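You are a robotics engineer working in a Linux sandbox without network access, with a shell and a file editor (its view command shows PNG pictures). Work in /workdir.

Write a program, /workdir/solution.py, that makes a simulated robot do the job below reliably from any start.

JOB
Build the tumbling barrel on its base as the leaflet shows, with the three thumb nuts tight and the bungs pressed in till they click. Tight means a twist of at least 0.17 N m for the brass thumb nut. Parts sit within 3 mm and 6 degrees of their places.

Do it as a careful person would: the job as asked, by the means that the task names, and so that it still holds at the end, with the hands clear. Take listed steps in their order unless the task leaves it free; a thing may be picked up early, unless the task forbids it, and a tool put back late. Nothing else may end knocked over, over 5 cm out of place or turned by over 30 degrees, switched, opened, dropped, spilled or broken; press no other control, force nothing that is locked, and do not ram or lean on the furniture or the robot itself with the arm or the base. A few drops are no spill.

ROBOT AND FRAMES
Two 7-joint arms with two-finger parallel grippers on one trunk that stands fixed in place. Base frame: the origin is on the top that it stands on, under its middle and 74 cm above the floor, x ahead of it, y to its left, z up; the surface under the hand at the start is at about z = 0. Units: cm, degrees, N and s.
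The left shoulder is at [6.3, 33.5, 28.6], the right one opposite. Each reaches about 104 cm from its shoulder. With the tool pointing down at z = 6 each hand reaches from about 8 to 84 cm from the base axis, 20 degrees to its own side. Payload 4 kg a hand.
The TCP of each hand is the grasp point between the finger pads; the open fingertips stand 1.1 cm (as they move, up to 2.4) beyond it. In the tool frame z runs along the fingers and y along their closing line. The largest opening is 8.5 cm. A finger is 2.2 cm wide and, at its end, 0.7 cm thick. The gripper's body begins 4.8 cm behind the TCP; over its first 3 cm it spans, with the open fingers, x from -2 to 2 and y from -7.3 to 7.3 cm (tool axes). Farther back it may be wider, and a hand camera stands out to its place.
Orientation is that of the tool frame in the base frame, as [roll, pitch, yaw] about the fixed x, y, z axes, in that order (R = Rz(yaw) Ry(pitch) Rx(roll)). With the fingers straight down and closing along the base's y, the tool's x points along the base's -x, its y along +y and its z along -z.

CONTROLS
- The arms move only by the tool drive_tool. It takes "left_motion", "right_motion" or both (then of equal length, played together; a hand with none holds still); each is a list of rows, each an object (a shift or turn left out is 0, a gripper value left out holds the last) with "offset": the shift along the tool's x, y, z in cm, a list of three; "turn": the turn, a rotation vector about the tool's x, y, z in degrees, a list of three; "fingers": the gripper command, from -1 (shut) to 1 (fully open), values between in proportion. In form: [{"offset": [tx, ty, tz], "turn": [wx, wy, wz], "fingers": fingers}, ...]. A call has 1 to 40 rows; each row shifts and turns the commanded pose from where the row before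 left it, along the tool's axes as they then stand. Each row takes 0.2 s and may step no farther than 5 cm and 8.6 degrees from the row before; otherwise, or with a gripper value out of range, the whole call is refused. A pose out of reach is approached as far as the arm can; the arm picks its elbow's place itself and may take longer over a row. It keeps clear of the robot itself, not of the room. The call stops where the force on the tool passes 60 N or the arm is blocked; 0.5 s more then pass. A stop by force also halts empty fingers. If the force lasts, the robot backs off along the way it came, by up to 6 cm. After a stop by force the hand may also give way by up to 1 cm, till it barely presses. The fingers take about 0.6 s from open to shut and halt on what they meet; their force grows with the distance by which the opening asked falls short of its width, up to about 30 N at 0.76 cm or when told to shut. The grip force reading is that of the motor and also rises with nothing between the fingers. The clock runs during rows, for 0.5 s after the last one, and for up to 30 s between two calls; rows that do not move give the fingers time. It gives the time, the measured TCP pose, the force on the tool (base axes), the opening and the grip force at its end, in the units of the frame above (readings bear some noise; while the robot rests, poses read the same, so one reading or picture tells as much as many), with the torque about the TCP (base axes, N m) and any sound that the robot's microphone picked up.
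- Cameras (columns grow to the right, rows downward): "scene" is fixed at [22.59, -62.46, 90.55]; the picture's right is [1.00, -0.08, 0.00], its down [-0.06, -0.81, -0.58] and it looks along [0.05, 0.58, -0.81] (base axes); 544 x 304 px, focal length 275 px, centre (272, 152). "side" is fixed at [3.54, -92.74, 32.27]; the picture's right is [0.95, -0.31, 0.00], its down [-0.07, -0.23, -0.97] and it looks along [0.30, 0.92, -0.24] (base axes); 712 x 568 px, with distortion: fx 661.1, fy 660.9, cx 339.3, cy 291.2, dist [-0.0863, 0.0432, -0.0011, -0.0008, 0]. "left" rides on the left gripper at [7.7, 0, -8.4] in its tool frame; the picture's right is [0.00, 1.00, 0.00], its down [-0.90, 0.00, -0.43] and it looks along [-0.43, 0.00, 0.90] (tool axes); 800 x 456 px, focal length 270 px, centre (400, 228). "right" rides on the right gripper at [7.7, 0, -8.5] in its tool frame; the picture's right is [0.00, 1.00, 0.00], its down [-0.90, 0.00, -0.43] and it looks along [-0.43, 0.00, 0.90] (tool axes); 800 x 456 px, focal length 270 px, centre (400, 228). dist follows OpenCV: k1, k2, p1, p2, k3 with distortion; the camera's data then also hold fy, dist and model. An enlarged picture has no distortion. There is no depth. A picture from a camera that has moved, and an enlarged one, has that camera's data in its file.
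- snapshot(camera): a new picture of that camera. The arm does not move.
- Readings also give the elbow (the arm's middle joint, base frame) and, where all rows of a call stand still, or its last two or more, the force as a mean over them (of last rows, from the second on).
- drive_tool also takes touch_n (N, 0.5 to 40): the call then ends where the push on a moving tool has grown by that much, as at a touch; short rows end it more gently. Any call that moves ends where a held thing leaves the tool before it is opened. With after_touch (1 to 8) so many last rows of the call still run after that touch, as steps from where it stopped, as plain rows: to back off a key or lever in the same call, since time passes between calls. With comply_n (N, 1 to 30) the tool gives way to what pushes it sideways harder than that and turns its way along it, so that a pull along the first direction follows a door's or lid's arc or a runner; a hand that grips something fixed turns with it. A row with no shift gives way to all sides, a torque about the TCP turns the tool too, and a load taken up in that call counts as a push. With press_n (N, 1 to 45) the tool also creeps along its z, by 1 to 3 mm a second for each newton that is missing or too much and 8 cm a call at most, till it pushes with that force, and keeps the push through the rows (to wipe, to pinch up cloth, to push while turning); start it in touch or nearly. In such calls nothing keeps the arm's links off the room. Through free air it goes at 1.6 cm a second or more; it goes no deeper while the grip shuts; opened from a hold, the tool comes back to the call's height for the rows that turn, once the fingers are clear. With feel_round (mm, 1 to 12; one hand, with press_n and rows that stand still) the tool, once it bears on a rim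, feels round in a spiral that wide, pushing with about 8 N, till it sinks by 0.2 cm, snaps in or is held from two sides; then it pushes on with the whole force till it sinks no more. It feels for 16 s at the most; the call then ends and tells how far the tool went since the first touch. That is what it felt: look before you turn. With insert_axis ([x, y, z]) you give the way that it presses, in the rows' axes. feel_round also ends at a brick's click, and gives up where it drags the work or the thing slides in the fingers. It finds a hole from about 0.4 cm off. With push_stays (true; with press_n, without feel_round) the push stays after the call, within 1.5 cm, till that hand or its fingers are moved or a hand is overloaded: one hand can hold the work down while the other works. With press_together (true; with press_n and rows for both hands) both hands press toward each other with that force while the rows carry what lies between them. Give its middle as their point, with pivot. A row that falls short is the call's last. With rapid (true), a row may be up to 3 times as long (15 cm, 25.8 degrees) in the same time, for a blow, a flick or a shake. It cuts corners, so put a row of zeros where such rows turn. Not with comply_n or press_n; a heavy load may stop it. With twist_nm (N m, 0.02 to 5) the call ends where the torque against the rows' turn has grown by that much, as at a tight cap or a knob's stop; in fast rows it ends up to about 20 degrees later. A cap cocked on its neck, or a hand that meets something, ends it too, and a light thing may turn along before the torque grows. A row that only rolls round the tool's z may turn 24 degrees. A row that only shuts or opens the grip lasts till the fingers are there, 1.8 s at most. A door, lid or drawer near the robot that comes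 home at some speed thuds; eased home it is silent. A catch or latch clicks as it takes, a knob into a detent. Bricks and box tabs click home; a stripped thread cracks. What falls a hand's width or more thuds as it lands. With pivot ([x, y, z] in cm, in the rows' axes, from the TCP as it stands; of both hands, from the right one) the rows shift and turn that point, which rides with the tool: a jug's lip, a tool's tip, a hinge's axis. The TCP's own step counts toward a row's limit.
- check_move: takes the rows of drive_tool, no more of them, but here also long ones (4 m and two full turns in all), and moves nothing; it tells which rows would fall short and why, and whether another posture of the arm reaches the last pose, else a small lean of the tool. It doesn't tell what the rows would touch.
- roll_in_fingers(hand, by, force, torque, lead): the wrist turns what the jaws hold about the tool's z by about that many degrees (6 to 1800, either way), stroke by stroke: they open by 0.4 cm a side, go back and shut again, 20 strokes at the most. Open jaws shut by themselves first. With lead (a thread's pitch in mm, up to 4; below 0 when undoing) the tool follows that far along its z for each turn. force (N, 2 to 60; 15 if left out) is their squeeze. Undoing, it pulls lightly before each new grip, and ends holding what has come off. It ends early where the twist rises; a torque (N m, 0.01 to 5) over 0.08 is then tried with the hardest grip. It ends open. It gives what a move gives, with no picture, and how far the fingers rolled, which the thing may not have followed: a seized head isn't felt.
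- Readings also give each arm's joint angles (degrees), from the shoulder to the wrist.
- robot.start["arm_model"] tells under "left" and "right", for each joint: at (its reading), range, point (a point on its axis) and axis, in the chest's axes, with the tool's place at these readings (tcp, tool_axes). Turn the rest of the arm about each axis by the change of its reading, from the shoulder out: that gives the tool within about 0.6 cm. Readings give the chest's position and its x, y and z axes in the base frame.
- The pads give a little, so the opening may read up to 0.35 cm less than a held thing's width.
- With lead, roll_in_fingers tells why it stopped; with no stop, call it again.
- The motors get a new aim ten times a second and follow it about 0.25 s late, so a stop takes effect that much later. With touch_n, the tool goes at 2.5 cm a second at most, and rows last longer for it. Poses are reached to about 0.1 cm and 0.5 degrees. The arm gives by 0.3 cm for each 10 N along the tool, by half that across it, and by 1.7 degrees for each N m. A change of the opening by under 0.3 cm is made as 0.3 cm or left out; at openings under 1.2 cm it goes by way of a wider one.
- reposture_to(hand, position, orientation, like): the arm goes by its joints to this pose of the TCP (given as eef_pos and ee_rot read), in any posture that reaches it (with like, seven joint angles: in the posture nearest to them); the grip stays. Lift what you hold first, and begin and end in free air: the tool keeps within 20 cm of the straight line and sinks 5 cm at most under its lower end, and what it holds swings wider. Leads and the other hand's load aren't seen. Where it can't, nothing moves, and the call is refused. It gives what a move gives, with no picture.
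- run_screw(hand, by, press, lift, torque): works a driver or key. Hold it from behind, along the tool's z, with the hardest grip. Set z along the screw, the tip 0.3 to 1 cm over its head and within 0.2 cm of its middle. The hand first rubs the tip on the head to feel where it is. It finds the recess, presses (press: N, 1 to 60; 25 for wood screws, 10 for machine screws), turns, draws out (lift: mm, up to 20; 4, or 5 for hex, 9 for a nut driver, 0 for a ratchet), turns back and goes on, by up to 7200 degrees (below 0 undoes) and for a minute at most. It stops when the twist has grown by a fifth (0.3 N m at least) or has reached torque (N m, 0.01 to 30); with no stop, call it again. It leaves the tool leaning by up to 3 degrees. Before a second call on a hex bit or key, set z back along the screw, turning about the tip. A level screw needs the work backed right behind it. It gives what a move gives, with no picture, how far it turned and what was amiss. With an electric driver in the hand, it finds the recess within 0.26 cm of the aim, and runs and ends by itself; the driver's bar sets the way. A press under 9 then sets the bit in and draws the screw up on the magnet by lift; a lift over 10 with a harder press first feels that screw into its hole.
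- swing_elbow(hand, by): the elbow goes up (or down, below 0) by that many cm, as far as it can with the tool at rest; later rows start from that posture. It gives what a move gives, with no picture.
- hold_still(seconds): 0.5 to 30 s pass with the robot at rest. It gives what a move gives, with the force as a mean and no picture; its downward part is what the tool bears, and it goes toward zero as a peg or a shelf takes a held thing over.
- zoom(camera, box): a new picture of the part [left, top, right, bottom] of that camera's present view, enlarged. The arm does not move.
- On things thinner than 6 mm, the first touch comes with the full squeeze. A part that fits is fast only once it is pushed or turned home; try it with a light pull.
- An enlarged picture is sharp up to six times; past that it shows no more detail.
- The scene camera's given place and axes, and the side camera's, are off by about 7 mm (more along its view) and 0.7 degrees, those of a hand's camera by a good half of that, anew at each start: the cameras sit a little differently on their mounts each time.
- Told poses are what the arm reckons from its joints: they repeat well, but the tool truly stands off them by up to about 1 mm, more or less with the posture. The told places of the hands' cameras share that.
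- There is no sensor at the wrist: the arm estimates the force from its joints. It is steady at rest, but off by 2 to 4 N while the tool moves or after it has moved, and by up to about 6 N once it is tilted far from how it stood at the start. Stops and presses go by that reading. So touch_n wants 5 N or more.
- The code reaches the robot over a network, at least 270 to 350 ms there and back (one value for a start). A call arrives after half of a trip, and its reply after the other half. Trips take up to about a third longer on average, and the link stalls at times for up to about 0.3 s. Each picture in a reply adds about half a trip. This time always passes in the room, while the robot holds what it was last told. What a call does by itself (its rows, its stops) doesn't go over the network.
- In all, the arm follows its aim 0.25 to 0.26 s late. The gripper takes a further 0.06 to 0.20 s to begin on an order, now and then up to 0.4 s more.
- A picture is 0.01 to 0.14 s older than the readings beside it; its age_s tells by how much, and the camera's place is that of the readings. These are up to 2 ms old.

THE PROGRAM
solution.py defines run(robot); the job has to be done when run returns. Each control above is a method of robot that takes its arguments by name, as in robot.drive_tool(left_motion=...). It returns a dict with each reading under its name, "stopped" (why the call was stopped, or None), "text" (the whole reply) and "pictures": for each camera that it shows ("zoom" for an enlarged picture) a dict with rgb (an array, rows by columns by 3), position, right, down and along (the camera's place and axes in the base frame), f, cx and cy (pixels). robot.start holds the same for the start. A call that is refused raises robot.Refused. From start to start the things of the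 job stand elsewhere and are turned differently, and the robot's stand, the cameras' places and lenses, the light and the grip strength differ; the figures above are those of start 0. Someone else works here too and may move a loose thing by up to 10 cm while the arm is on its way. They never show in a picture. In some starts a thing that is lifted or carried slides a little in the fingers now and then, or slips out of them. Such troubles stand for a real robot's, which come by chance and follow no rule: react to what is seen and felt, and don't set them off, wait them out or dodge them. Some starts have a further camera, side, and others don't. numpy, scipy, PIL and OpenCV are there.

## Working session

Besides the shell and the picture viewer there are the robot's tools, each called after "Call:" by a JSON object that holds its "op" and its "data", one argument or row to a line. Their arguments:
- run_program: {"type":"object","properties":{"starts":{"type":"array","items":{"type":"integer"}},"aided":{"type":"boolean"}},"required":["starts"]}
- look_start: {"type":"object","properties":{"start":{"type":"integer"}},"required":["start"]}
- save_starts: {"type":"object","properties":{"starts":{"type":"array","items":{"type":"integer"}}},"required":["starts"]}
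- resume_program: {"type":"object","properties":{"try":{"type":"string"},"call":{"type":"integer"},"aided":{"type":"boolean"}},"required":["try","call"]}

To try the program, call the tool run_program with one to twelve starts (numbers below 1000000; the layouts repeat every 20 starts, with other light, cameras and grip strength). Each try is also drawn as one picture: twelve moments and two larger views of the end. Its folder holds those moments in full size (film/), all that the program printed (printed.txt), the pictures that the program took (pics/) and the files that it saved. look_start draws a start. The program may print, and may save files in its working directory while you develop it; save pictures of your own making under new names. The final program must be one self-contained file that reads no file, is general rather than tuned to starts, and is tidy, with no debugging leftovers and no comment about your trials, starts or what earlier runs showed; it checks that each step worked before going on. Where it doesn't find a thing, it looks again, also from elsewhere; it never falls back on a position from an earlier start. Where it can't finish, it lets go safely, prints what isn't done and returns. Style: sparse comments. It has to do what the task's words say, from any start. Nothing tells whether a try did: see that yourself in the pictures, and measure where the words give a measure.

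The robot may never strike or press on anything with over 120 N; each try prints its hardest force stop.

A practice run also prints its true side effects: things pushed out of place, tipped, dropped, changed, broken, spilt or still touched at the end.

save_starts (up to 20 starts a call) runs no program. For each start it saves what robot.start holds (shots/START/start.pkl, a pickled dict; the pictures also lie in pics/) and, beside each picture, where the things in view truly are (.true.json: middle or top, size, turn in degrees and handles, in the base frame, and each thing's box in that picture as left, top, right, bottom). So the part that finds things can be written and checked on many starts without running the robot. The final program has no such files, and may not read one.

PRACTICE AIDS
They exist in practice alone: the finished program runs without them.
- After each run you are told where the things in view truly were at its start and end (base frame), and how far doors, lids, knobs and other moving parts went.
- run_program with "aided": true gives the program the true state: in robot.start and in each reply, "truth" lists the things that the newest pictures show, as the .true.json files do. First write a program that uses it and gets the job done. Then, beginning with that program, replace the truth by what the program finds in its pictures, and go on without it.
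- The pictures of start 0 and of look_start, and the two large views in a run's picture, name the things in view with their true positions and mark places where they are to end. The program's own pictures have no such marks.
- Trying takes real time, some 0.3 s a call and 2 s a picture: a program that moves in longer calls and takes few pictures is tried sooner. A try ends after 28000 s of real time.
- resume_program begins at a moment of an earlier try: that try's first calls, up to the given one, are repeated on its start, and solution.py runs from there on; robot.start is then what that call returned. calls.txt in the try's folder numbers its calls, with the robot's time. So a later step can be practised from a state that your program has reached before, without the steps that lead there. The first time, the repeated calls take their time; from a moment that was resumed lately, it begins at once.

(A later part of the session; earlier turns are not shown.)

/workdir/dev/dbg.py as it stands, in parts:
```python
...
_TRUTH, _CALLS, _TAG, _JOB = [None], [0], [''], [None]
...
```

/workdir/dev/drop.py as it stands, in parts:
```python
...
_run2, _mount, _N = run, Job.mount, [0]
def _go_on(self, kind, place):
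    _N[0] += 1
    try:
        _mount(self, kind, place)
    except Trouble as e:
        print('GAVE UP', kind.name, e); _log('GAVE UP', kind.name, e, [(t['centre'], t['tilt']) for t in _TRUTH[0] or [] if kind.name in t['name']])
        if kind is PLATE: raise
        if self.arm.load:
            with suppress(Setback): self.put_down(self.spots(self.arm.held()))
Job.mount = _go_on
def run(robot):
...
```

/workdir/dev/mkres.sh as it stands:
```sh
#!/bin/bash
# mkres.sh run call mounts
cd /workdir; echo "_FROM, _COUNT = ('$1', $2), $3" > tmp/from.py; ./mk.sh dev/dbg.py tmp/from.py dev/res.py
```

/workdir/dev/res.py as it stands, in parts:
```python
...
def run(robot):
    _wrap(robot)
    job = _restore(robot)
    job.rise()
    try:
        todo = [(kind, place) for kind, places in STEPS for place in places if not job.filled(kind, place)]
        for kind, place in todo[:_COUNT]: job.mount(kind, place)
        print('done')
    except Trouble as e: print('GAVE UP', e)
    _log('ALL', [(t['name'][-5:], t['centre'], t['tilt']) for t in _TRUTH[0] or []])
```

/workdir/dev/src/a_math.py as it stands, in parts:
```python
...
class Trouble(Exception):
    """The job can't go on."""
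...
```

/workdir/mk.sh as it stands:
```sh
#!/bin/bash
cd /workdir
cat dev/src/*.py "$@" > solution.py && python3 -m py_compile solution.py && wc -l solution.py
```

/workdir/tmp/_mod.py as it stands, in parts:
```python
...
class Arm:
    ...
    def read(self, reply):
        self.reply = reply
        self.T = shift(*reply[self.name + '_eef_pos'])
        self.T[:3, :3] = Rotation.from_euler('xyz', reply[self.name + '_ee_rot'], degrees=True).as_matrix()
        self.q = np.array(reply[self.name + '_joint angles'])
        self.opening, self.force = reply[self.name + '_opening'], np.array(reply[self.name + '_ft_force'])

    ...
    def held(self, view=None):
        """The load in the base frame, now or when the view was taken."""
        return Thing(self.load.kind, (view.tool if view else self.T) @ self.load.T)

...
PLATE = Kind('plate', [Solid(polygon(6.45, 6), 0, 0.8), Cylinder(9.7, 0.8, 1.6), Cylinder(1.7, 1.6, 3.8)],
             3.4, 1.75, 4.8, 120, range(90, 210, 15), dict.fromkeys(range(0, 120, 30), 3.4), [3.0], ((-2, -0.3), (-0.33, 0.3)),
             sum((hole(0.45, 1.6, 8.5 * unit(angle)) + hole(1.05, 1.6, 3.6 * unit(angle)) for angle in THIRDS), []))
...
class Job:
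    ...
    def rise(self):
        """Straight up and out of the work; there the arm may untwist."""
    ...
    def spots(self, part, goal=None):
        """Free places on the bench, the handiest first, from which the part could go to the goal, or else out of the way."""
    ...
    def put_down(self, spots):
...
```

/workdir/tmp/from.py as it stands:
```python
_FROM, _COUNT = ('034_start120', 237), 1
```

```bash
cd /workdir && cat dev/src/c_shapes.py; cat dev/dbg.py
```

```text
# ---------------------------------------------------------------- shapes

def polygon(apothem, sides=36, first=0.0, at=(0, 0, 0)):
    reach = apothem / np.cos(np.pi / sides)
    return np.array([at + reach * unit(first + 360 * (i + 0.5) / sides) for i in range(sides)])[:, :2]


def oblong(x0, x1, y0, y1):
    return [(x0, y0), (x1, y0), (x1, y1), (x0, y1)]


def edge(a, b, face, other, sharp=True):
    """Samples of an edge: point, direction, the normals of both faces, and whether it shows face-on too."""
    a, b = np.array(a, float), np.array(b, float)
    count = 8 if sharp else int(norm(b - a)) + 2
    return [np.r_[a + (b - a) * (i + 0.5) / count, (b - a) / norm(b - a), face, other, sharp] for i in range(count)]


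def ring(radius, z, face=UP, at=(0, 0, 0), upright=True):
    return [np.r_[at + radius * unit(angle) + z * UP, unit(angle + 90), face, unit(angle) if upright else face, True]
            for angle in np.arange(0, 360, 15 if radius < 3 else 5)]


def hole(radius, z, at=(0, 0, 0), face=UP):
    return ring(radius, z, face, at, upright=False)


def wall(a, b):
    """Where a black wall of the base, facing to the right of a-b, meets the bright floor."""
    face = np.cross(b - a, UP) / norm(b - a)
    return edge(a + 0.8 * UP, b + 0.8 * UP, face, face) + edge(a + 2.2 * UP, b + 2.2 * UP, face, UP, False) * 2


class Solid:
    """An upright convex prism."""

    def __init__(self, outline, low, high):
        self.outline, self.low, self.high = np.array(outline, float), low, high
        sides = np.roll(self.outline, -1, 0) - self.outline
        normals = sides[:, ::-1] * [1, -1] / norm(sides)[:, None]
        self.normals = np.r_[np.c_[normals, np.zeros(len(normals))], [UP, -UP]]
        self.depths = np.r_[np.sum(normals * self.outline, 1), high, -low]
        self.corners = np.array([[*corner, z] for z in (low, high) for corner in self.outline])

    def beyond(self, points):
        return points @ self.normals.T - self.depths

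    def edges(self):
        (low, high), faces, found = np.split(self.corners, 2), self.normals[:-2], []
        for i in range(len(faces)):
            found += edge(low[i], high[i], faces[i - 1], faces[i], len(faces) < 9)
            if len(faces) < 9:
                found += edge(low[i - 1], low[i], faces[i - 1], -UP) + edge(high[i - 1], high[i], faces[i - 1], UP)
        return found


class Cylinder(Solid):
    def __init__(self, radius, low, high, at=(0, 0, 0)):
        super().__init__(polygon(radius, at=at), low, high)
        self.rims = ring(radius, low, -UP, at) + ring(radius, high, UP, at)

    def edges(self):
        return super().edges() + self.rims


class Kind:
    """A sort of thing, standing on its origin.

    To mount a part, the fingertips take it at the height level, where it is width wide. It meets its seat entry above
    its place. holds are the yaws and widths at which a fallen one can be pinched, and stations the heights.
    hues bounds its red-green and green-blue against the bench's."""

    def __init__(self, name, solids, width=0.0, level=0.0, entry=1.4, symmetry=360, yaws=(0,), holds=None, stations=None,
                 hues=None, marks=(), plain=False):
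        self.name, self.solids, self.width, self.level, self.entry = name, solids, width, level, entry
        self.turns, self.yaws, self.hues, self.holds = range(0, 360, symmetry), yaws, hues, holds or {0: width}
        self.corners = np.concatenate([solid.corners for solid in solids])
        self.height, self.radius = self.corners[:, 2].max(), norm(self.corners[:, :2]).max()
        self.stations, self.long = stations or np.linspace(1.3, self.height - 1.3, 5), self.height > 9
        self.edges = np.array([*marks, *([] if plain else sum((solid.edges() for solid in solids), []))])

    def grasp(self, yaw, pitch):
        cos, sin, _ = unit(pitch)
        return shift(z=self.level + cos + 0.8 * abs(sin)) @ down(yaw, pitch) @ shift(z=1 - tip(self.width))

    def righted(self, G, width):
        """The hand's pose on a part after it has shut at the pose G; thin parts turn their faces to the pads."""
        if width > 1:
            return G
        swing = Rotation.align_vectors([[0, np.sign(G[1, 1]), 0]], [G[:3, 1]])[0].as_rotvec(degrees=True)
        return placed(apply(G, 1.4 * UP) * [1, 0, 1], turn(swing) @ G) @ shift(z=-1.4)

    def rests(self, G):
        """The cost and the pose of each way in which a hand at the pose G on a part can put it down.
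        A squat part rights itself from a small lean."""
        for roll in (0,) if self is PLATE else (0, 180, 90, -90) if self.long else (0, 13, -13, 26, -26, 90, -90):
            rest = ry(roll) @ rz(90 - heading(G[:, 1]))
            if (pitch := 180 - lean(rest @ G)) < 80:
                yield (abs(roll) % 180 / 18) ** 2 + (pitch / 38) ** 2, raised(rest, -apply(rest, self.corners)[:, 2].min())


@lru_cache(256)
def shadow(kind, pose):
    """A box round a thing, and the planes that bound each of its solids together with the room under it."""
    T, hulls = np.reshape(pose, (4, 4)), []
    for solid in kind.solids:
        normals = solid.normals @ T[:3, :3].T
        depths, upper = solid.depths + normals @ T[:3, 3], normals[:, 2] > 0.02
        rim = Solid(cv2.convexHull(np.float32(apply(T, solid.corners)[:, :2].round(2)))[:, 0], 0, 0)
        hulls.append((np.r_[normals[upper], rim.normals[:-2]], np.r_[depths[upper], rim.depths[:-2]]))
    corners = apply(T, kind.corners)
    return (corners.min(0) - [3, 3, np.inf], corners.max(0) + 3), hulls


class Thing:
    def __init__(self, kind, T):
        self.kind, self.T, self.doubted = kind, T, False

    def at(self, height=0.5):
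        return apply(self.T, height * self.kind.height * UP)

    def corners(self):
        return apply(self.T, self.kind.corners)

    def square_up(self):
        """Of the poses that look the same, takes the handiest."""
        if self.kind.long and lean(self.T) > 90:
            self.T = self.T @ shift(z=self.kind.height) @ ry(180)
        if len(self.kind.turns) > 6:
            self.T = placed(self.T[:3, 3], along(self.T[:3, 2]))

    def is_prone(self):
        """A stave on its wide face: the pads slide off its bevels unless they reach below them."""
        return self.kind is STAVE and self.T[2, 1] < -0.7

    def is_at(self, T):
        return (norm(self.at() - Thing(self.kind, T).at()) < 0.45
                and any(norm(rotation(inverse(T @ rz(a)) @ self.T)) < 10 for a in self.kind.turns))

    def distance(self, points):
        """From the points to the thing, counting all that lies under it as solid."""
        (low, high), hulls = shadow(self.kind, tuple(self.T.ravel()))
        points = np.asarray(points)
        points = points[np.all((points > low) & (points < high), 1)]
        return min((points @ normals.T - depths).max(1).min(initial=3.0) for normals, depths in hulls) if len(points) else 3.0

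    def holds(self, points):
        local = apply(inverse(self.T), points)
        return np.any([solid.beyond(local).max(1) < 0 for solid in self.kind.solids], 0)

    def cuts(self, eye, points):
        """The share of each line from the eye to a point that lies before the thing."""
        local, shares = apply(inverse(self.T), np.r_[[eye], points]), np.ones(len(points))
        for solid in self.kind.solids:
            depths = solid.beyond(local) + 0.02
            start, end = depths[0], depths[1:]
            open_ = ~((start > 0) & (end > 0)).any(1)
            crossing = start / (start - end[open_] + 1e-12)
            into, out = np.where(start > 0, crossing, 0).max(1), np.where(end[open_] > 0, crossing, 1).min(1)
            shares[open_] = np.minimum(shares[open_], np.where(into < out, into, 1))
        return shares

    def hides(self, eye, points):
        return self.cuts(eye, points) < 1


def base_kind():
    solids, marks = [Cylinder(9.7, 0, 0.8), Solid(polygon(1.13, 6, 30), 0.8, 2.2)], ring(9.7, 0.8)
    for angle in range(0, 360, 60):
        out, side = unit(angle), unit(angle + 90)
        solids.append(Solid([(r * out + s * r * side / 3 ** 0.5)[:2] for r, s in ((4.77, -1), (6.5, -1), (6.5, 1), (4.77, 1))], 0.8, 2.2))
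        marks += wall(6.5 * out - 3.5 * side, 6.5 * out + 3.5 * side) + wall(4.77 * out + 1.9 * side, 4.77 * out - 1.9 * side)
    for angle in THIRDS:
        out, side = -unit(angle), 0.58 * unit(angle - 90)
        solids += [Solid([(r * out + s * side)[:2] for r, s in ((1, -1), (5.2, -1), (5.2, 1), (1, 1))], 0.8, 2.2),
                   Cylinder(0.6, 0.8, 12.4, -8.5 * out)]
        marks += wall(1.6 * out - side, 4.6 * out - side) + wall(4.6 * out + side, 1.6 * out + side)
        marks += hole(0.22, 12.4, -8.5 * out)[::3]
    return Kind('base', solids, symmetry=120, marks=marks, plain=True)


def leaflet_lines():
    """The rim of the sloping leaflet and the rules between its rows; y is up."""
    up, face, side = unit(60), unit(150), UP
    lines = [(s * up + z * side, s * up + (z + 14) * side) for s in (0.5, 9.8, 18.8, 31) for z in (-21, -7, 7)]
    lines += [(s * up + z * side, (s + 7.5) * up + z * side) for s in (1, 8.5, 16, 23.5) for z in (-21, 21)]
    return sum((edge(a, b, face, face) for a, b in lines), [])


def pad_lines(side):
    """The rim of a pad of the open gripper, in the tool frame."""
    rim = [(-0.96, 0, -3.5), (-0.96, 0, -0.6), (-0.78, 0, -0.18), (-0.36, 0, 0), (0.64, 0, 0), (1.12, 0, -0.25), (1.12, 0.7, -0.25)]
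    rim, face = (np.array(rim) + [0, 4.26, tip(WIDE) - 0.05]) * [1, side, 1], [0, -side, 0]
    return sum((edge(a, b, face, face)[::1 if norm(b - a) > 0.65 else 3] for a, b in zip(rim, rim[1:])), [])


THIRDS = (90, 210, 330)
GREY, BLUE, WOOD = ((-0.6, -0.75), (-0.04, -0.09)), ((-3, -3), (-0.15, -0.44)), ((-0.14, -0.2), (0.15, 0.2))
AXLE = Kind('axle', [Solid(polygon(0.8, 6, 30), 0.15, 13.85), Solid(polygon(0.65, 6, 30), 0, 14)], 1.6, 8.5, symmetry=60,
            holds={0: 1.6, 30: 1.72}, hues=GREY)
VANE = Kind('vane', [Solid(oblong(-2, 2, -0.25, 0.25), 0.03, 9.8)], 0.5, 6.0, symmetry=180, holds={0: 0.5, 90: 4.0}, hues=BLUE)
STAVE = Kind('stave', [Solid([(-2.94, -0.4), (2.94, -0.4), (3.4, 0.4), (-3.4, 0.4)], 0, 10)], 0.8, 8.5, yaws=(0, 180),
             holds={0: 0.8, 90: 6.7, 180: 0.8, 270: 6.7}, hues=WOOD)
TUBE = Kind('tube', [Cylinder(0.7, 0.03, 10)], 1.4, 5.2, 11.6, 15, hues=GREY)
PLATE = Kind('plate', [Solid(polygon(6.45, 6), 0, 0.8), Cylinder(9.7, 0.8, 1.6), Cylinder(1.7, 1.6, 3.8)],
             3.4, 1.75, 4.8, 120, range(90, 210, 15), dict.fromkeys(range(0, 120, 30), 3.4), [3.0], ((-2, -0.3), (-0.33, 0.3)),
             sum((hole(0.45, 1.6, 8.5 * unit(angle)) + hole(1.05, 1.6, 3.6 * unit(angle)) for angle in THIRDS), []))
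NUT = Kind('nut', [Cylinder(0.7, 0, 0.45), Cylinder(1.25, 0.45, 1.5)], 2.5, 0.5, 0.8, 15, stations=[0.95, 1.35],
           hues=((-0.25, 0.3), (0.2, 3)), marks=hole(0.4, 1.5) + hole(0.4, 0, face=-UP))
BUNG = Kind('bung', [Cylinder(0.88, 0, 0.2), Cylinder(1.05, 0.2, 0.7), Cylinder(1.34, 0.7, 0.97), Cylinder(0.78, 0.97, 2.36)],
            1.6, 1.18, 0.7, 15, holds={0: 2.7}, stations=[0.9, 1.35], hues=((0.22, 0), (2, 3)))
BASE = base_kind()
ROD = Kind('rod', [Cylinder(0.3, 9, 12.3), Cylinder(0.22, 12.3, 12.4)])
LEAFLET = Kind('leaflet', [Solid([(0, 0), (19.5, 0), (15.6, 27)], -21, 21)], plain=True, marks=leaflet_lines())
STRIP = Kind('strip', [Solid(oblong(8.7, 13, -38.7, -12), 0, 0.4)], plain=True)
WALL = Kind('wall', [Solid(oblong(37.8, 60, -130, 130), 0, 90)], plain=True)
NEXT_BENCH = Kind('next bench', [Solid(oblong(-22, 38, -30, 30), 0, 14), Solid(oblong(13, 38, -24, 24), 0, 28)], plain=True)
PADS = Kind('pads', [Solid(oblong(-1, 1, -5, 5), -9, -8)], plain=True, marks=pad_lines(1) + pad_lines(-1))
COLUMN = Kind('column', [Cylinder(4.8, 0, 36)])
BENCH = (-41, -59), (37, 47)

# Where the parts stand in the rack, and where they go on the base.
STOCK = ([(AXLE, shift(7.5, 9.5, 0.6) @ rz(90))] + [(VANE, shift(x, 9.5, 0.6) @ rz(90)) for x in (-1, -5.5, -10)]
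         + [(STAVE, shift(x, 0, 0.6) @ rz(-90)) for x in (10, 6, 2, -2, -6, -10)]
         + [(TUBE, shift(x, 16.4, 0.6)) for x in (7, 0, -7)])
STEPS = [(AXLE, [shift(z=0.8)]),
         (VANE, [rz(angle) @ shift(3.24, 0, 0.8) for angle in (30, 150, 270)]),
         (STAVE, [rz(angle - 90) @ shift(0, 5.6, 0.8) for angle in (0, 60, 120)]),
         (STAVE, [rz(angle - 90) @ shift(0, 5.6, 0.8) for angle in (180, 240, 300)]),
         (TUBE, [rz(angle) @ shift(8.5, 0, 0.8) for angle in THIRDS]),
         (PLATE, [shift(z=10.0)]),
         (NUT, [rz(angle) @ shift(8.5, 0, 11.6) for angle in THIRDS]),
         (BUNG, [rz(angle) @ shift(3.6, 0, 10.9) for angle in THIRDS])]


def holder(kind, T):
    x, y = abs(kind.corners[:, :2]).max(0) + 0.48
    return Solid(apply(T, np.c_[oblong(-x, x, -y, y), np.zeros(4)])[:, :2], 0.6, 2.1)


RACK = Kind('rack', [Solid(oblong(-12.7, 12.7, -4.8, 18.8), 0, 0.6)] + [holder(kind, T) for kind, T in STOCK])
STOCKED = Kind('stocked rack', RACK.solids + [Solid(apply(T, np.c_[kind.solids[0].outline, 0 * kind.solids[0].outline[:, 0]])[:, :2],
                                                    0.6, 0.6 + kind.height) for kind, T in STOCK], plain=True,
               marks=RACK.solids[0].edges() + [np.r_[apply(T, row[:3]), (row[3:12].reshape(3, 3) @ T[:3, :3].T).ravel(), row[12]]
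                                               for kind, T in STOCK for row in kind.edges[::2] if row[2] > 2.2])
BASE_TOPS = np.r_[BASE.edges[BASE.edges[:, 2] == 2.2][::2], hole(9.7, 0.8)[::2]]
RACK_TOPS = STOCKED.edges[abs(STOCKED.edges[:, 2] - 10.5) < 0.15]


def skin(x0, x1, y0, y1, zs, pitch=0.95):
    """Points round an oblong at each of the heights zs."""
    xs, ys = (np.linspace(a, b, int((b - a) / pitch) + 2) for a, b in ((x0, x1), (y0, y1)))
    return [(x, y, z) for x, y, z in product(xs, ys, zs) if x in (x0, x1) or y in (y0, y1) or len(zs) > 1 and z == zs[0]]


@lru_cache(64)
def hand_points(opening):
    """Points on the skin of the gripper, its camera and the wrist, in the tool frame; the fingers may yet close a little."""
    h, end, points = opening / 2, tip(max(opening - 1.2, 0)), []
    # Across a finger: z, half its breadth, its inner and its outer side.
    cuts = np.array([(-8.3, 1.95, 3, 6.4 + h / 4), (-6.4, 1.35, 3, 6.4 + h / 4), (end - 4.5, 1.35, h, h + 3.2),
                     (end - 2.7, 1.1, h, h + 1.35), (end - 0.7, 1.1, h, h + 1.35), (end - 0.4, 1.1, h, h + 0.7), (end, 0.75, h, h + 0.7)])
    for z in np.r_[cuts[-2:, 0], np.arange(end - 0.7, -8.3, -0.8)]:
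        x, inner, outer = (np.interp(z, cuts[:, 0], column) for column in cuts.T[1:])
        points += skin(-x, x, inner, outer, [z]) + skin(-x, x, -outer, -inner, [z])
    for x0, x1, y, z0, z1 in ((-1.95, 1.95, 4, -4.8, -7.5), (-3.75, 3.75, 3.75, -7.5, -13), (-5.5, -3.75, 2.5, -8.3, -10),
                              (3.75, 9.9, 1.4, -8, -12.5), (3, 7.9, 4.7, -14, -15)):
        points += skin(x0, x1, -y, y, np.arange(z0, z1, -0.95))
    points += [4.6 * unit(angle + 9 * z) - z * UP for z in range(13, 35) for angle in range(0, 360, 15 if z < 19 else 60)]
    return np.array(points, float)


def fingers(tool, opening):
    """Both fingers as things that hide part of a picture."""
    h = opening / 2 + 0.07 if opening > 0.3 else -0.1
    kind = Kind('finger', [Solid(oblong(h, h + 1.4, -2.5, tip(opening) + 0.1), -1.2, 1.2),
                           Solid([(h, -1.3), (h / 3 + 0.5, -7), (7 + h / 4, -7), (h + 3.4, -1.8), (h + 1.5, 0)], -1.9, 1.9)], plain=True)
    return [Thing(kind, tool @ rz(side) @ rx(90)) for side in (90, -90)]

import pickle as _pk, time as _time, traceback as _tb
np.set_printoptions(suppress=True, precision=2, linewidth=250)
_TRUTH, _CALLS, _TAG, _JOB = [None], [0], [''], [None]
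def _wrap(robot):
    for name in ('drive_tool', 'reposture_to', 'roll_in_fingers', 'snapshot', 'zoom', 'hold_still'):
        def make(f, name):
            def g(**kw):
                r = f(**kw)
                _CALLS[0] += 1
                if 'truth' in r: _TRUTH[0] = r['truth']
                if 'clock' in r and name not in ('snapshot', 'zoom'):
                    h = kw.get('hand') or ('left' if 'left_motion' in kw else 'right')
                    extra = [l[:110] for l in r['text'].split('\n') if not l.startswith(('left_', 'right_', 'chest', 'clock', 'left joints', 'right joints', 'truth', 'head pan', 'stops so far'))]
                    opts = {k: v for k, v in kw.items() if k not in ('insert_axis', 'left_motion', 'right_motion', 'hand', 'position', 'orientation', 'like')}
                    _log('  #%d %.0f %s %s' % (_CALLS[0], r['clock'], h[0], name[:5]), len(kw.get(h + '_motion', [])), opts or '', np.array(r[h + '_eef_pos']), np.array(r[h + '_ee_rot']), 'F', np.array(r[h + '_ft_force']), 'op', r[h + '_opening'], 'q', np.round(r[h + '_joint angles']).astype(int), extra or '', r.get('stopped') or '')
                return r
            return g
        setattr(robot, name, make(getattr(robot, name), name))
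def _log(*a):
    with open('log.txt', 'a') as f: print(*a, file=f)
def _dump(name, d):
    with open(name, 'ab') as f: _pk.dump(d, f)
_vi = View.__init__
def _vinit(self, arm, picture):
    _vi(self, arm, picture)
    d = {k: v for k, v in picture.items() if k != 'rgb'}
    job = _JOB[0]
    d.update(png=cv2.imencode('.jpg', np.asarray(picture['rgb'])[:, :, ::-1], [cv2.IMWRITE_JPEG_QUALITY, 96, cv2.IMWRITE_JPEG_SAMPLING_FACTOR, cv2.IMWRITE_JPEG_SAMPLING_FACTOR_444])[1],
             hand=arm.name, opening=arm.opening, tag=_TAG[0], truth=_TRUTH[0], call=_CALLS[0], error=arm.error, T=arm.T, holds=list(arm.holds) if arm.load else None, load=(arm.load.kind.name, arm.load.T) if arm.load else None, wood=arm.wood,
             world={k: [(t.kind.name, t.T) for t in getattr(job, k)] for k in ('fixed', 'built', 'loose')} if job else None)
    self.call = _CALLS[0]
    _dump('views.pkl', d)
View.__init__ = _vinit
def _pose(T): return '%s yaw %.1f lean %.1f' % (T[:3, 3], heading(T[:, 0]), lean(T))
def _true(kind, T):
    if not _TRUTH[0]: return ''
    c = apply(T, [0, 0, kind.height / 2])
    t = min((t for t in _TRUTH[0] if kind.name in t['name']), key=lambda t: norm(np.array(t['centre']) - c), default=None)
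    return 'ERR %s tilt %s' % (c - t['centre'], t['tilt']) if t and norm(np.array(t['centre']) - c) < 4 else ''
_fit, _best, _depth = fit, ranked_fits, [0]
def fit(thing, views, spread, others=(), pivot=None):
    T, share = _fit(thing, views, spread, others, pivot)
    _dump('fits.pkl', dict(calls=[v.call for v in views], kind=thing.kind.name, T0=thing.T, spread=spread, T=T, share=share, pivot=pivot, tag=_TAG[0], errors=[v.arm.error for v in views],
                           others=[(o.kind.name, o.T) for o in others if o is not thing]))
    if _depth[0]: _SH.append(share)
    elif _TAG[0] != 'calibrate': _log('    fit', [v.call for v in views], _TAG[0], thing.kind.name, '%.2f' % share, _pose(T), 'moved', T[:3, 3] - thing.T[:3, 3], _true(thing.kind, T))
    return T, share
_SH = []
def ranked_fits(kind, guesses, views, others, pivot=None):
    _depth[0] += 1; _SH.clear()
    out = _best(kind, guesses, views, others, pivot); T, share = out[0] if out else (None, 0.0)
    _depth[0] -= 1
    _log('    best', [v.call for v in views], _TAG[0], kind.name, '%.2f' % share, np.array(_SH[:8]), *([_pose(T), 'moved', T[:3, 3] - guesses[0][0][:3, 3], _true(kind, T)] if guesses else []))
    return out
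def _trace(name):
    f = getattr(Job, name)
    def g(self, *a, **k):
        old, _TAG[0], _JOB[0] = _TAG[0], name, self
        show = lambda x: x.name if isinstance(x, (Kind, Arm)) else x.kind.name + ' ' + _pose(x.T) if isinstance(x, Thing) else _pose(x) if isinstance(x, np.ndarray) and x.shape == (4, 4) else ''
        if name not in ('watch',): _log('>' if name != 'mount' else '=====', name, *map(show, a), 'cpu %.0f' % _time.process_time())
        try:
            r = f(self, *a, **k)
            if name == 'calibrate': _log('  error', self.arm.error[:3, 3], rotation(self.arm.error), 'base', _pose(self.base.T), self.arm.wood, r)
            if name in ('examine', 'restage', 'shove', 'tip_up'): _log('  ->', name, bool(r), 'cpu %.0f' % _time.process_time())
            if name == 'survey': _log('  loose', [(t.kind.name, t.T[:2, 3].round(1).tolist()) for t in self.loose[13:]])
            if name == 'watch': _log('  watch off', (r[0].tool @ self.arm.load.T)[:3, 3] - r[1][:3, 3], 'rot', rotation(r[0].tool @ self.arm.load.T @ inverse(r[1])))
            return r
        except (Setback, Trouble) as e:
            _log('!!!', name, type(e).__name__, e); raise
        finally:
            _TAG[0] = old
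    setattr(Job, name, g)
for _n in ('survey', 'calibrate', 'measure_rack', 'examine', 'take', 'restage', 'put_down', 'watch', 'insert', 'settle', 'fasten', 'check', 'mount', 'shove', 'tip_up', 'push'):
    if hasattr(Job, _n): _trace(_n)
_search = Job.search
def _s(self, kind, points):
    _log('> search', kind.name, points, 'cpu %.0f' % _time.process_time()); _TAG[0] = 'search'
    yield from _search(self, kind, points)
Job.search = _s
_run = run
def run(robot):
    _wrap(robot)
    try:
        _run(robot)
    finally:
        if _TRUTH[0]: _log('ALL', [(t['name'][-5:], t['centre'], t['tilt']) for t in _TRUTH[0]])
```

```bash
cd /workdir && cat dev/src/d_view.py
```

```text
# ---------------------------------------------------------------- pictures

WAYS, COARSE = 12, 6


class View:
    def __init__(self, arm, picture):
        self.arm, self.rgb = arm, np.asarray(picture['rgb'], np.float32)
        self.size = np.array(self.rgb.shape[1::-1])
        self.f, self.centre = picture['f'], np.array([picture['cx'], picture['cy']]) - 0.5
        self.told = shift(*picture['position'])
        self.told[:3, :3] = Rotation.from_matrix(np.array([picture['right'], picture['down'], picture['along']]).T).as_matrix()
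        self.tool = self.told @ inverse(MOUNT)
        self.fingers = fingers(self.tool, arm.opening)
        self.tone, self.depths = np.log(self.rgb + 25), None

    @property
    def camera(self):
        return self.told @ self.arm.error

    def project(self, points, camera=None):
        seen = apply(inverse(self.camera if camera is None else camera), points)
        return self.centre + self.f * seen[..., :2] / np.maximum(seen[..., 2:], 1e-3)

    @property
    def eye(self):
        return self.camera[:3, 3]

    def rays(self, pixels):
        rays = np.insert((pixels - self.centre) / self.f, 2, 1, -1) @ self.camera[:3, :3].T
        return rays / norm(rays)[..., None]

    def cast(self, pixel, z):
        """Where the ray through a pixel is at the height z."""
        ray = self.rays(pixel)
        return self.eye + ray * (z - self.eye[2]) / min(ray[2], -1e-3)

    def inside(self, pixels):
        return np.all((pixels > 4) & (pixels < self.size - 5), -1)

    def shows(self, points, things=()):
        shown = self.inside(self.project(points))
        for thing in [*self.fingers, *things]:
            shown[shown] = ~thing.hides(self.eye, points[shown])
        return shown

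    def sound(self, things):
        """Notes on a coarse grid how far one can see before known things are in the way."""
        pixels = np.indices(self.size // COARSE + 1).T * COARSE
        ends = self.eye + 100 * self.rays(pixels.reshape(-1, 2))
        depths = 100 * np.min([thing.cuts(self.eye, ends) for thing in [*self.fingers, *things]], 0)
        self.depths = cv2.erode(depths.reshape(pixels.shape[:2]), np.ones((2, 2)), anchor=(0, 0))

    def pixel_of(self, points):
        return np.clip(self.project(points) + 0.5, 0, self.size - 1).astype(int).T[::-1]

    def bare(self, points):
        """Which points are in the picture and in front of the known things."""
        return self.inside(self.project(points)) & (norm(points - self.eye) + 0.1 < self.depths[tuple(self.pixel_of(points) // COARSE)].T)

    def outline(self, thing, others=()):
        """The visible samples of a thing's edges and their directions, in its own frame."""
        edges, eye = thing.kind.edges, apply(inverse(thing.T), self.eye)
        one, other = (np.sum(edges[:, i:i + 3] * (eye - edges[:, :3]), 1) > 0 for i in (6, 9))
        edges = edges[(one != other) | (one & (edges[:, 12] > 0))]
        edges = edges[self.shows(apply(thing.T, edges[:, :3]), {thing, *others})]
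        return edges[:, :3], edges[:, 3:6]

    def across(self, points, directions):
        """The pixels of edge samples and the unit normals of the edges there."""
        pixels = self.project(points)
        along = self.project(points + 0.01 * directions) - pixels
        return pixels, along[..., ::-1] * [1, -1] / (norm(along)[..., None] + 1e-9)

    @cached_property
    def hues(self):
        return -np.diff(np.log(cv2.GaussianBlur(self.rgb, (0, 0), 0.8) + 10))

    def hues_at(self, points):
        return self.hues[tuple(self.pixel_of(points))]

    def tinted(self, kind, points):
        hues = self.hues_at(points) - self.arm.wood
        return np.all((hues > kind.hues[0]) & (hues < kind.hues[1]), -1)

    def patches(self, kind):
        """The middle pixel and the area of each patch that has the kind's colour."""
        mask = cv2.inRange(self.hues - self.arm.wood, *kind.hues)
        mask = cv2.morphologyEx(mask, cv2.MORPH_CLOSE, np.ones((3, 3), np.uint8))
        _, _, stats, middles = cv2.connectedComponentsWithStats(mask)
        return [(middle, area) for middle, area in zip(middles[1:], stats[1:, 4]) if area > 20]

    @cached_property
    def contours(self):
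        """Edge pixels, and the direction across them in steps of 180 / WAYS degrees."""
        soft = cv2.GaussianBlur(self.tone, (0, 0), 1.0)
        gx, gy = cv2.Sobel(soft, -1, 1, 0) * 125, cv2.Sobel(soft, -1, 0, 1) * 125
        floor = max(9, 2.2 * np.median(np.hypot(gx, gy).max(2)))
        on = cv2.Canny(gx.astype(np.int16), gy.astype(np.int16), floor, 2 * floor, L2gradient=True) > 0
        return on, np.angle(np.sum((gx + 1j * gy) ** 2, 2)) * WAYS / (2 * np.pi)

    @cached_property
    def gaps(self):
        on, way = self.contours
        return np.array([cv2.distanceTransform(np.uint8(~on | (abs((way - i + WAYS / 2) % WAYS - WAYS / 2) > 1.1)), cv2.DIST_L2, 3)
                         for i in range(WAYS)])

    @cached_property
    def strokes(self):
        """The rays through both ends of each straight edge."""
        found = [cv2.HoughLinesP(np.uint8(gaps == 0), 1, np.radians(0.5), 20, minLineLength=30, maxLineGap=5) for gaps in self.gaps]
        return self.rays(np.concatenate([lines.reshape(-1, 2, 2) for lines in found if lines is not None]))

    def gap(self, pixels, normals):
        """How far the pixels are from an edge that runs their way."""
        way = np.round(np.arctan2(normals[..., 1], normals[..., 0]) * WAYS / np.pi).astype(int) % WAYS
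        column, row = (np.clip(pixels[..., i] + 0.5, 0, self.size[i] - 1).astype(int) for i in (0, 1))
        return self.gaps[way, row, column]

    def nearest_edge(self, pixels, normals, slack):
        """The signed distance to the edge near each pixel, and how clear it is (0 to 1)."""
        steps = np.arange(-12, 12.1, 0.5)
        grid = (pixels[:, None, None] + normals[:, None, None] * steps[:, None, None]
                + normals[:, None, None, ::-1] * [1, -1] * np.arange(-2, 3)[:, None]).astype(np.float32)
        tones = cv2.remap(self.tone, grid.reshape(len(pixels), -1, 2), None, cv2.INTER_LINEAR, borderMode=cv2.BORDER_REPLICATE)
        slope = 2 * norm(gaussian_filter1d(tones.reshape(*grid.shape[:3], 3).mean(2), 2, 1, order=1))
        before, here, after = slope[:, :-2], slope[:, 1:-1], slope[:, 2:]
        clear = np.where((here > before) & (here >= after), here ** 2 / (here ** 2 + 0.025 ** 2), 0)
        best = np.arange(len(pixels)), np.argmax(clear * here ** 0.3 * np.exp(-(steps[1:-1] / slack[:, None]) ** 2 / 8), 1)
        bend = np.minimum(before[best] - 2 * here[best] + after[best], -1e-6)
        return steps[1:-1][best[1]] + np.clip(0.25 * (before[best] - after[best]) / bend, -1, 1), clear[best]


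def moves(points, pivot):
    """How the points shift with each cm and degree that the frame pivot moves: 6 x n x 3."""
    axes = pivot[:3, :3].T[:, None]
    return np.r_[axes + 0 * points, np.radians(np.cross(axes, points - pivot[:3, 3]))]


def moved(T, pivot, by):
    return pivot @ shift(*by[:3]) @ turn(by[3:]) @ inverse(pivot) @ T


def roam(thing, views, spread, others, pivot):
    """A random search, ever narrower, for the move that lays a thing's edges on those in the views."""
    random, tracks = np.random.default_rng(0), []
    for view in views:
        points, directions = view.outline(thing, others)
        points = apply(thing.T, points)
        pixels, normals = view.across(points, directions @ thing.T[:3, :3].T)
        flow = (view.project(points + 0.01 * moves(points, pivot) * spread[:, None, None]) - pixels) * 100
        tracks.append((view, pixels, normals, flow))
    reach = np.median(np.concatenate([norm(norm(flow).T) for *_, flow in tracks] + [[1]]))
    trials = random.uniform(-1, 1, (2500, 6))
    for width in np.geomspace(0.25, min(0.06, 0.7 / reach), 7):
        score = sum(np.sum(1 / (1 + (view.gap(pixels + np.tensordot(trials, flow, 1), normals) / (1.2 + 0.4 * width * reach)) ** 2), 1)
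                    for view, pixels, normals, flow in tracks) * (1 - 0.02 * np.sum(trials ** 2, 1))
        best = trials[np.argsort(-score)[:40]]
        trials = np.repeat(best, 15, 0) + random.normal(0, 1, (600, 6)) * random.uniform(0.2, 1, (600, 1)) * width
        trials = np.r_[best, trials + 0.6 * (random.permutation(trials) - random.permutation(trials)) * (random.random((600, 1)) < 0.4)]
        trials = np.clip(trials, -1.2, 1.2)
    return best[0] * spread


def fit(thing, views, spread, others=(), pivot=None):
    """The pose, within spread (cm and degrees in the frame pivot), at which a thing's edges meet those
    in the views, and the share of them that do."""
    pivot, spread = placed(thing.at(), thing.T) if pivot is None else pivot, np.array(spread, float)
    others = [other for other in others if other is not thing]
    by, share = roam(thing, views, spread, others, pivot), 0.0
    for turn_ in range(6):
        T = moved(thing.T, pivot, by)
        if turn_ % 3 == 0:
            outlines = [(view, *view.outline(Thing(thing.kind, T), others)) for view in views]
        rows = []
        for view, points, directions in outlines:
            if len(points):
                points = apply(T, points)
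                pixels, normals = view.across(points, directions @ T[:3, :3].T)
                slack = np.hypot(0.7, 0.025 * view.f / norm(points - view.eye))
                miss, clear = view.nearest_edge(pixels, normals, slack)
                slopes = np.sum((view.project(points + 0.01 * moves(points, pivot)) - pixels) * normals, 2).T * 100
                rows.append(np.c_[slopes * spread / slack[:, None], miss / slack, clear])
        if sum(map(len, rows)) < 15:
            return thing.T, 0.0
        slopes, miss, clear = np.split(np.concatenate(rows), [6, 7], 1)
        weight = clear / (1 + (miss / 1.5) ** 2) ** 2
        by = by + spread * np.linalg.solve(slopes.T @ (weight * slopes) + 4 * np.eye(6), (slopes.T @ (weight * miss))[:, 0] - 4 * by / spread)
        share = weight.mean()
    return moved(thing.T, pivot, by), share


def ranked_fits(kind, guesses, views, others, pivot=None):
    """The fits from guesses (pose, spread, handicap) and their shares of edges met, the best first."""
    fits = []
    for T, spread, handicap in guesses:
        T, share = fit(Thing(kind, T), views, spread, others, pivot)
        sunk = max(0, -0.25 - apply(T, kind.corners)[:, 2].min())
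        fits.append((T, share, share - handicap - 3 * sunk))
    return [found[:2] for found in sorted(fits, key=lambda found: -found[2])]


def best_fit(*clues):
    return next(iter(ranked_fits(*clues)), (None, 0.0))


def sweep(tops, views, yaws, corner=(5, -100), cells=(140, 320), pitch=0.5):
    """Lays edges that all lie at one height all over a grid. Gives how well they meet those in the views and their pose, best first."""
    grid, pad = np.dstack([*(np.reshape(corner, (2, 1, 1)) + pitch * np.indices(cells)), np.full(cells, tops[:, 2].mean())]), 70
    met, seen = np.zeros((WAYS, *cells), np.float32), np.full(cells, 0.3)
    for view in views:
        shown = view.shows(grid.reshape(-1, 3)).reshape(cells)
        slack = 1.4 * pitch * view.f / norm(grid[shown] - view.eye)
        seen += shown
        for way in range(WAYS):
            met[way, shown] += np.exp(-(view.gap(*view.across(grid[shown], unit(way * 180 / WAYS))) / slack) ** 2)
    met = np.pad((met - 0.7 * met.mean(0)) / seen, ((0, 0), (pad, pad), (pad, pad))).astype(np.float32)
    scores = []
    for yaw in yaws:
        spots = np.round(apply(rz(yaw), tops[:, :3])[:, :2] / pitch).astype(int) + pad
        ways = np.round((heading(tops[:, 3:6].T) + yaw) * WAYS / 180).astype(int) % WAYS
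        scores.append(sum(met[way, i:i + cells[0], j:j + cells[1]] for way, (i, j) in zip(ways, spots)) / len(tops))
    best, which = np.max(scores, 0), np.argmax(scores, 0)
    for i, j in sorted(np.argwhere(best == cv2.dilate(best, np.ones((9, 9)))), key=lambda cell: -best[tuple(cell)]):
        yield best[i, j], shift(*grid[i, j, :2]) @ rz(yaws[which[i, j]])


def crossing(kind, views, near):
    """Where the rays through the kind's patches meet that pass closest to a point; None without two of them."""
    rows = []
    for view in views:
        offs = [np.eye(3) - np.outer(ray, ray) for ray in (view.rays(pixel) for pixel, _ in view.patches(kind))]
        off = min(offs, key=lambda off: norm(off @ (near - view.eye)), default=None)
        if offs and norm(off @ (near - view.eye)) < kind.radius + 2:
            rows.append(np.c_[off, off @ view.eye])
    if len(rows) > 1:
        return np.linalg.lstsq(*np.hsplit(np.concatenate(rows), [3]), rcond=None)[0][:, 0]


def edges_met(view, points, directions, slack):
    """How well the view bears out each edge sample in space, and whether the sample is bare."""
    bare = view.bare(points)
    return bare * np.exp(-(view.gap(*view.across(points, directions)) * norm(points - view.eye) / view.f / slack) ** 2), bare


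def stray_lines(views, length):
    """The ends of straight edges in space that the views agree on and that belong to no known thing."""
    lines = []
    for one, other in combinations(views, 2):
        planes = np.cross(*other.strokes.transpose(1, 0, 2))
        ends = one.eye + (planes @ (other.eye - one.eye) / (one.strokes @ planes.T + 1e-12))[..., None] * one.strokes[:, :, None]
        ends = ends.transpose(0, 2, 1, 3)
        sights = ends.mean(2) - other.eye
        between = np.sum(np.cross(other.strokes[:, 0], sights) * np.cross(sights, other.strokes[:, 1]), 2) > 0
        spans, heights = norm(ends[:, :, 1] - ends[:, :, 0]), ends[..., 2]
        lines.append(ends[between & (spans > 2.5) & (spans < 1.1 * length) & (heights.min(2) > 0.15) & (heights.max(2) < 17)])
    lines = np.concatenate(lines)
    points, spans = np.linspace(lines[:, 0], lines[:, 1], 9), lines[:, 1] - lines[:, 0]
    met, shown = np.sum([edges_met(view, points, spans + 0 * points, 0.15) for view in views], (0, 2))
    found = []
    for i in np.argsort((15 - met) / np.maximum(shown, 27) * norm(spans) ** 0.5)[:600]:
        if all(norm(points[4, i] - line.mean(0)) > 0.5 for line in found):
            found.append(lines[i])
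    return found[:40]


def stray_points(kind, views, near):
    """Points in space that have the kind's colour wherever they are bare."""
    points = near * [1, 1, 0] + np.random.default_rng(0).uniform((-25, -25, 0), (25, 25, 13), (400000, 3))
    votes = sum(view.bare(points) * np.where(view.tinted(kind, points), 1, -9) for view in views)
    return points[votes > 1]


def likeness(kind, poses, views, slack):
    """For many poses of a kind's middle, how well the views bear out its edges and its colour."""
    edges, met, shown = kind.edges[::len(kind.edges) // 70 | 1].copy(), 0, 0
    edges[:, 2] -= kind.height / 2
    for view in views:
        eyes = np.einsum('mji,mj->mi', poses[:, :3, :3], view.eye - poses[:, :3, 3])
        one, other = (eyes @ edges[:, i:i + 3].T > np.sum(edges[:, i:i + 3] * edges[:, :3], 1) for i in (6, 9))
        pose, sample = np.nonzero((one != other) | (one & (edges[:, 12] > 0)))
        arms, directions = (np.einsum('kij,kj->ki', poses[pose, :3, :3], edges[sample, i:i + 3]) for i in (0, 3))
        here, bare = edges_met(view, poses[pose, :3, 3] + arms, directions, slack)
        tinted = view.tinted(kind, poses[pose, :3, 3] + 0.7 * arms)
        met += np.bincount(pose, here * (0.4 + 0.6 * tinted) + 0.4 * bare * tinted, len(poses))
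        shown += np.bincount(pose, bare, len(poses))
    return met / (shown + 30)


def hone(kind, poses, views, slacks):
    """A random search from many poses of a kind's middle: the best likeness and the pose of the part there."""
    random = np.random.default_rng(0)
    for slack in slacks:
        score = likeness(kind, poses, views, slack)
        best = poses[np.argsort(-score)[:10]]
        poses = np.r_[best, np.repeat(best, 15, 0) @ many(*random.normal(0, slack, (2, 150, 3)) * [[[0.5, 0.5, 0.8]], [[5, 5, 15]]])]
    return score.max(), best[0] @ shift(z=-kind.height / 2)


def scatter(kind, points, views):
    """Searches for a part that lies anyhow at some of the points."""
    random = np.random.default_rng(0)
    for _ in range(8 if len(points) else 0):
        poses = many(random.choice(points, 1200), Rotation.from_quat(random.normal(size=(1200, 4))).as_rotvec(degrees=True))
        yield hone(kind, poses, views, np.geomspace(1.3, 0.2, 10))


def pick_out(kind, views, near):
    """Searches for a long part by its colour or along stray lines."""
    if kind is VANE:
        yield from scatter(kind, stray_points(kind, views, near), views)
    random = np.random.default_rng(0)
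    for a, b in stray_lines(views, kind.height):
        play = abs(kind.height - norm(b - a)) / 2
        poses = placed((a + b) / 2, along(b - a)) @ many(np.zeros((300, 3)), random.uniform(0, 360, (300, 1)) * UP)
        poses = poses @ many(np.c_[-random.choice(kind.solids[0].outline, 300), random.uniform(-play, play, 300)], np.zeros((300, 3)))
        yield hone(kind, poses, views, (0.5, 0.35, 0.2))


def standing(kind, views, near):
    """Searches for a part that stands upright, by its top."""
    for foot in (0, 0.7):
        tops = kind.edges[(kind.edges[:, 2] == kind.height) & (kind.edges[:, 5] == 0)] + foot * np.eye(13)[2]
        found = sweep(tops, views, range(0, kind.turns.step, 15), near[:2] - 15, (200, 200), 0.15)
        yield from (raised(T, foot) for score, T in islice(found, 8) if score > 0.4)


def calibrate(arm, views, base, others):
    """Finds how the camera truly sits on the hand, and the base, from views of the base and of the open fingers.
    Returns whether the views agree."""
    marks, seen = np.array([[*corner, 1.5] for corner in polygon(6, 6)]), []
    for view in views:
        T, _ = max((fit(Thing(BASE, raised(base.T, z)), [view], (1.8, 1.8, 0.7, 0.6, 0.6, 5), others, base.T) for z in (0, -1.1, 1.1)),
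                   key=lambda found: found[1])
        T, share = fit(Thing(BASE, T), [view], (0.1, 0.1, 0.3, 1, 1, 0.5), others, T)
        if share > 0.52:
            seen.append((view, view.project(apply(T, marks))))
    if len(seen) < 4:
        return False
    first, tips = arm.first_view, [(0, y, tip(WIDE)) for y in (-4.26, 4.26)]
    first.fingers = []
    T, share = fit(Thing(PADS, first.tool), [first], (1.2, 1.2, 1.7, 0.1, 0.1, 1), pivot=first.tool)
    pads, weight = first.project(apply(T, tips)), 2 * (share > 0.65)

    def poses(x):
        return shift(*x[:3]) @ turn(x[3:6]), base.T @ shift(*x[6:8]) @ rz(x[8])

    def misses(x):
        error, T = poses(x)
        return np.r_[x / 4, weight * (first.project(apply(first.tool, tips), first.told @ error) - pads).ravel(),
                     np.ravel([view.project(apply(T, marks), view.told @ error) - pixels for view, pixels in seen])]

    found = least_squares(misses, np.zeros(9), loss='soft_l1')
    arm.error, base.T = poses(found.x)
    return np.abs(found.fun[9:]).mean() < 1.2
```

```bash
cd /workdir && python3 - <<'E'
import re
s=open('dev/drop.py').read()
s=s.replace("""    _N[0] += 1
    try:""","""    _N[0] += 1
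    if _CALLS[0] > 1300: raise Trouble('call cap')
    try:""")
s=s.replace("""        if kind is PLATE: raise
        if self.arm.load:
            with suppress(Setback): self.put_down(self.spots(self.arm.held()))
""","""        raise
""")
s=s.replace("""        job = _JOB[0]
        key =""","""        job = _JOB[0]
        if _CALLS[0] > 1600: raise SystemExit('call cap')
        key =""")
open('dev/drop.py','w').write(s)
s=open('dev/res.py').read()
s=s.replace("""    job.rise()
    try:""","""    job.rise()
    f = robot.drive_tool
    def g(**kw):
        if _CALLS[0] > 400: raise SystemExit('call cap')
        return f(**kw)
    robot.drive_tool = g
    try:""")
open('dev/res.py','w').write(s)
E
cat dev/drop.py; dev/mkres.sh 034_start120 237 1; sed -n 236,240p runs/034_start120/calls.txt | cut -c1-200
```

```text
_P = dict(axle=0.5, vane=0.35, stave=0.3, tube=0.35, plate=0.5, nut=0.25, bung=0.25)
_run2, _mount, _N = run, Job.mount, [0]
def _go_on(self, kind, place):
    _N[0] += 1
    if _CALLS[0] > 1300: raise Trouble('call cap')
    try:
        _mount(self, kind, place)
    except Trouble as e:
        print('GAVE UP', kind.name, e); _log('GAVE UP', kind.name, e, [(t['centre'], t['tilt']) for t in _TRUTH[0] or [] if kind.name in t['name']])
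        raise
Job.mount = _go_on
def run(robot):
    rng = np.random.default_rng(int(abs(robot.start['pictures']['scene']['position'][0]) * 1e4) + 1)
    f, seen = robot.drive_tool, set()
    def g(**kw):
        job = _JOB[0]
        if _CALLS[0] > 1600: raise SystemExit('call cap')
        key = 'left_motion' if 'left_motion' in kw else 'right_motion'
        rows = kw[key]
        if job and job.arm.load and len(kw) == 1 and len(rows) > 5 and _TAG[0] == 'insert' and _N[0] not in seen:
            seen.add(_N[0])
            if rng.random() < _P[job.arm.load.kind.name]:
                k = int(rng.integers(1, len(rows)))
                rows = rows[:k + 2] + [{} for _ in range(max(0, k + 2 - len(rows)))]
                rows[k]['fingers'] = float((job.arm.opening + 0.8) / 4.26 - 1)
                _log('DROPPED', job.arm.load.kind.name, 'row', k, 'of', len(kw[key]))
                f(**{key: rows})
                r = f(**{key: [{}, {}, {'fingers': -1}, {}, {}]})
                r['stopped'] = 'dropped'
                return r
        return f(**kw)
    robot.drive_tool = g
    _run2(robot)
1846 solution.py
236 535.2 s zoom
237 537.6 s drive_tool
238 537.9 s zoom
239 539.2 s snapshot
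240 543.5 s drive_tool
```

Call:
{"op": "resume_program", "data": {
  "try": "034_start120",
  "call": 238,
  "aided": true
}}

```text
start 120: the program ran to its end; ended at 593 s after 28 calls; force stops 0; side effects: none; picture: runs/035_start120/film.png
truly, at the start (base frame, cm): wooden stave middle [21.5, 18.0, 5.6], turned -90.0 degrees; wooden stave middle [25.5, 18.0, 5.6], turned -90.0 degrees; wooden stave middle [29.5, 18.0, 5.6], turned -90.0 degrees; wooden stave middle [33.5, 18.0, 5.6], turned -90.0 degrees; wooden stave middle [37.5, 18.0, 5.6], turned -90.0 degrees; wooden stave middle [41.5, 18.0, 5.6], turned -90.0 degrees; blue vane middle [21.5, 27.5, 5.5], turned -90.0 degrees; blue vane middle [26.0, 27.5, 5.5], turned -90.0 degrees; blue vane middle [30.5, 27.5, 5.5], turned -90.0 degrees; six-sided axle middle [39.0, 27.5, 7.6], turned -90.0 degrees; spacer tube middle [24.5, 34.4, 5.6], turned -90.0 degrees; spacer tube middle [31.5, 34.4, 5.6], turned -90.0 degrees; spacer tube middle [38.5, 34.4, 5.6], turned -90.0 degrees; green end plate middle [23.4, -25.3, 1.9], turned -86.0 degrees; brass thumb nut middle [54.3, -25.1, 0.8], turned 86.0 degrees; orange bung middle [43.5, -43.7, 1.2], turned 137.0 degrees
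truly, at the end (base frame, cm): wooden stave middle [37.1, 0.0, 5.8], turned -90.0 degrees; wooden stave middle [25.5, 18.0, 5.6], turned -90.0 degrees; wooden stave middle [25.9, 0.0, 5.8], turned 90.0 degrees; wooden stave middle [11.8, 24.8, 0.4], turned -147.0 degrees; wooden stave middle [28.7, 4.9, 5.8], turned 30.0 degrees; wooden stave middle [34.5, 5.1, 5.8], turned -30.0 degrees; blue vane middle [31.5, -3.2, 5.7], turned -90.0 degrees; blue vane middle [34.3, 1.6, 5.7], turned 30.0 degrees; blue vane middle [28.6, 1.4, 5.7], turned -30.0 degrees; six-sided axle middle [31.5, 0.0, 7.8], turned -120.0 degrees; spacer tube middle [24.5, 34.4, 5.6], turned -90.0 degrees; spacer tube middle [31.5, 34.4, 5.6], turned -90.0 degrees; spacer tube middle [38.5, 34.4, 5.6], turned -90.0 degrees; green end plate middle [23.4, -25.3, 1.9], turned -86.0 degrees; brass thumb nut middle [54.3, -25.1, 0.8], turned 86.0 degrees; orange bung middle [43.5, -43.7, 1.2], turned 137.0 degrees
done
```

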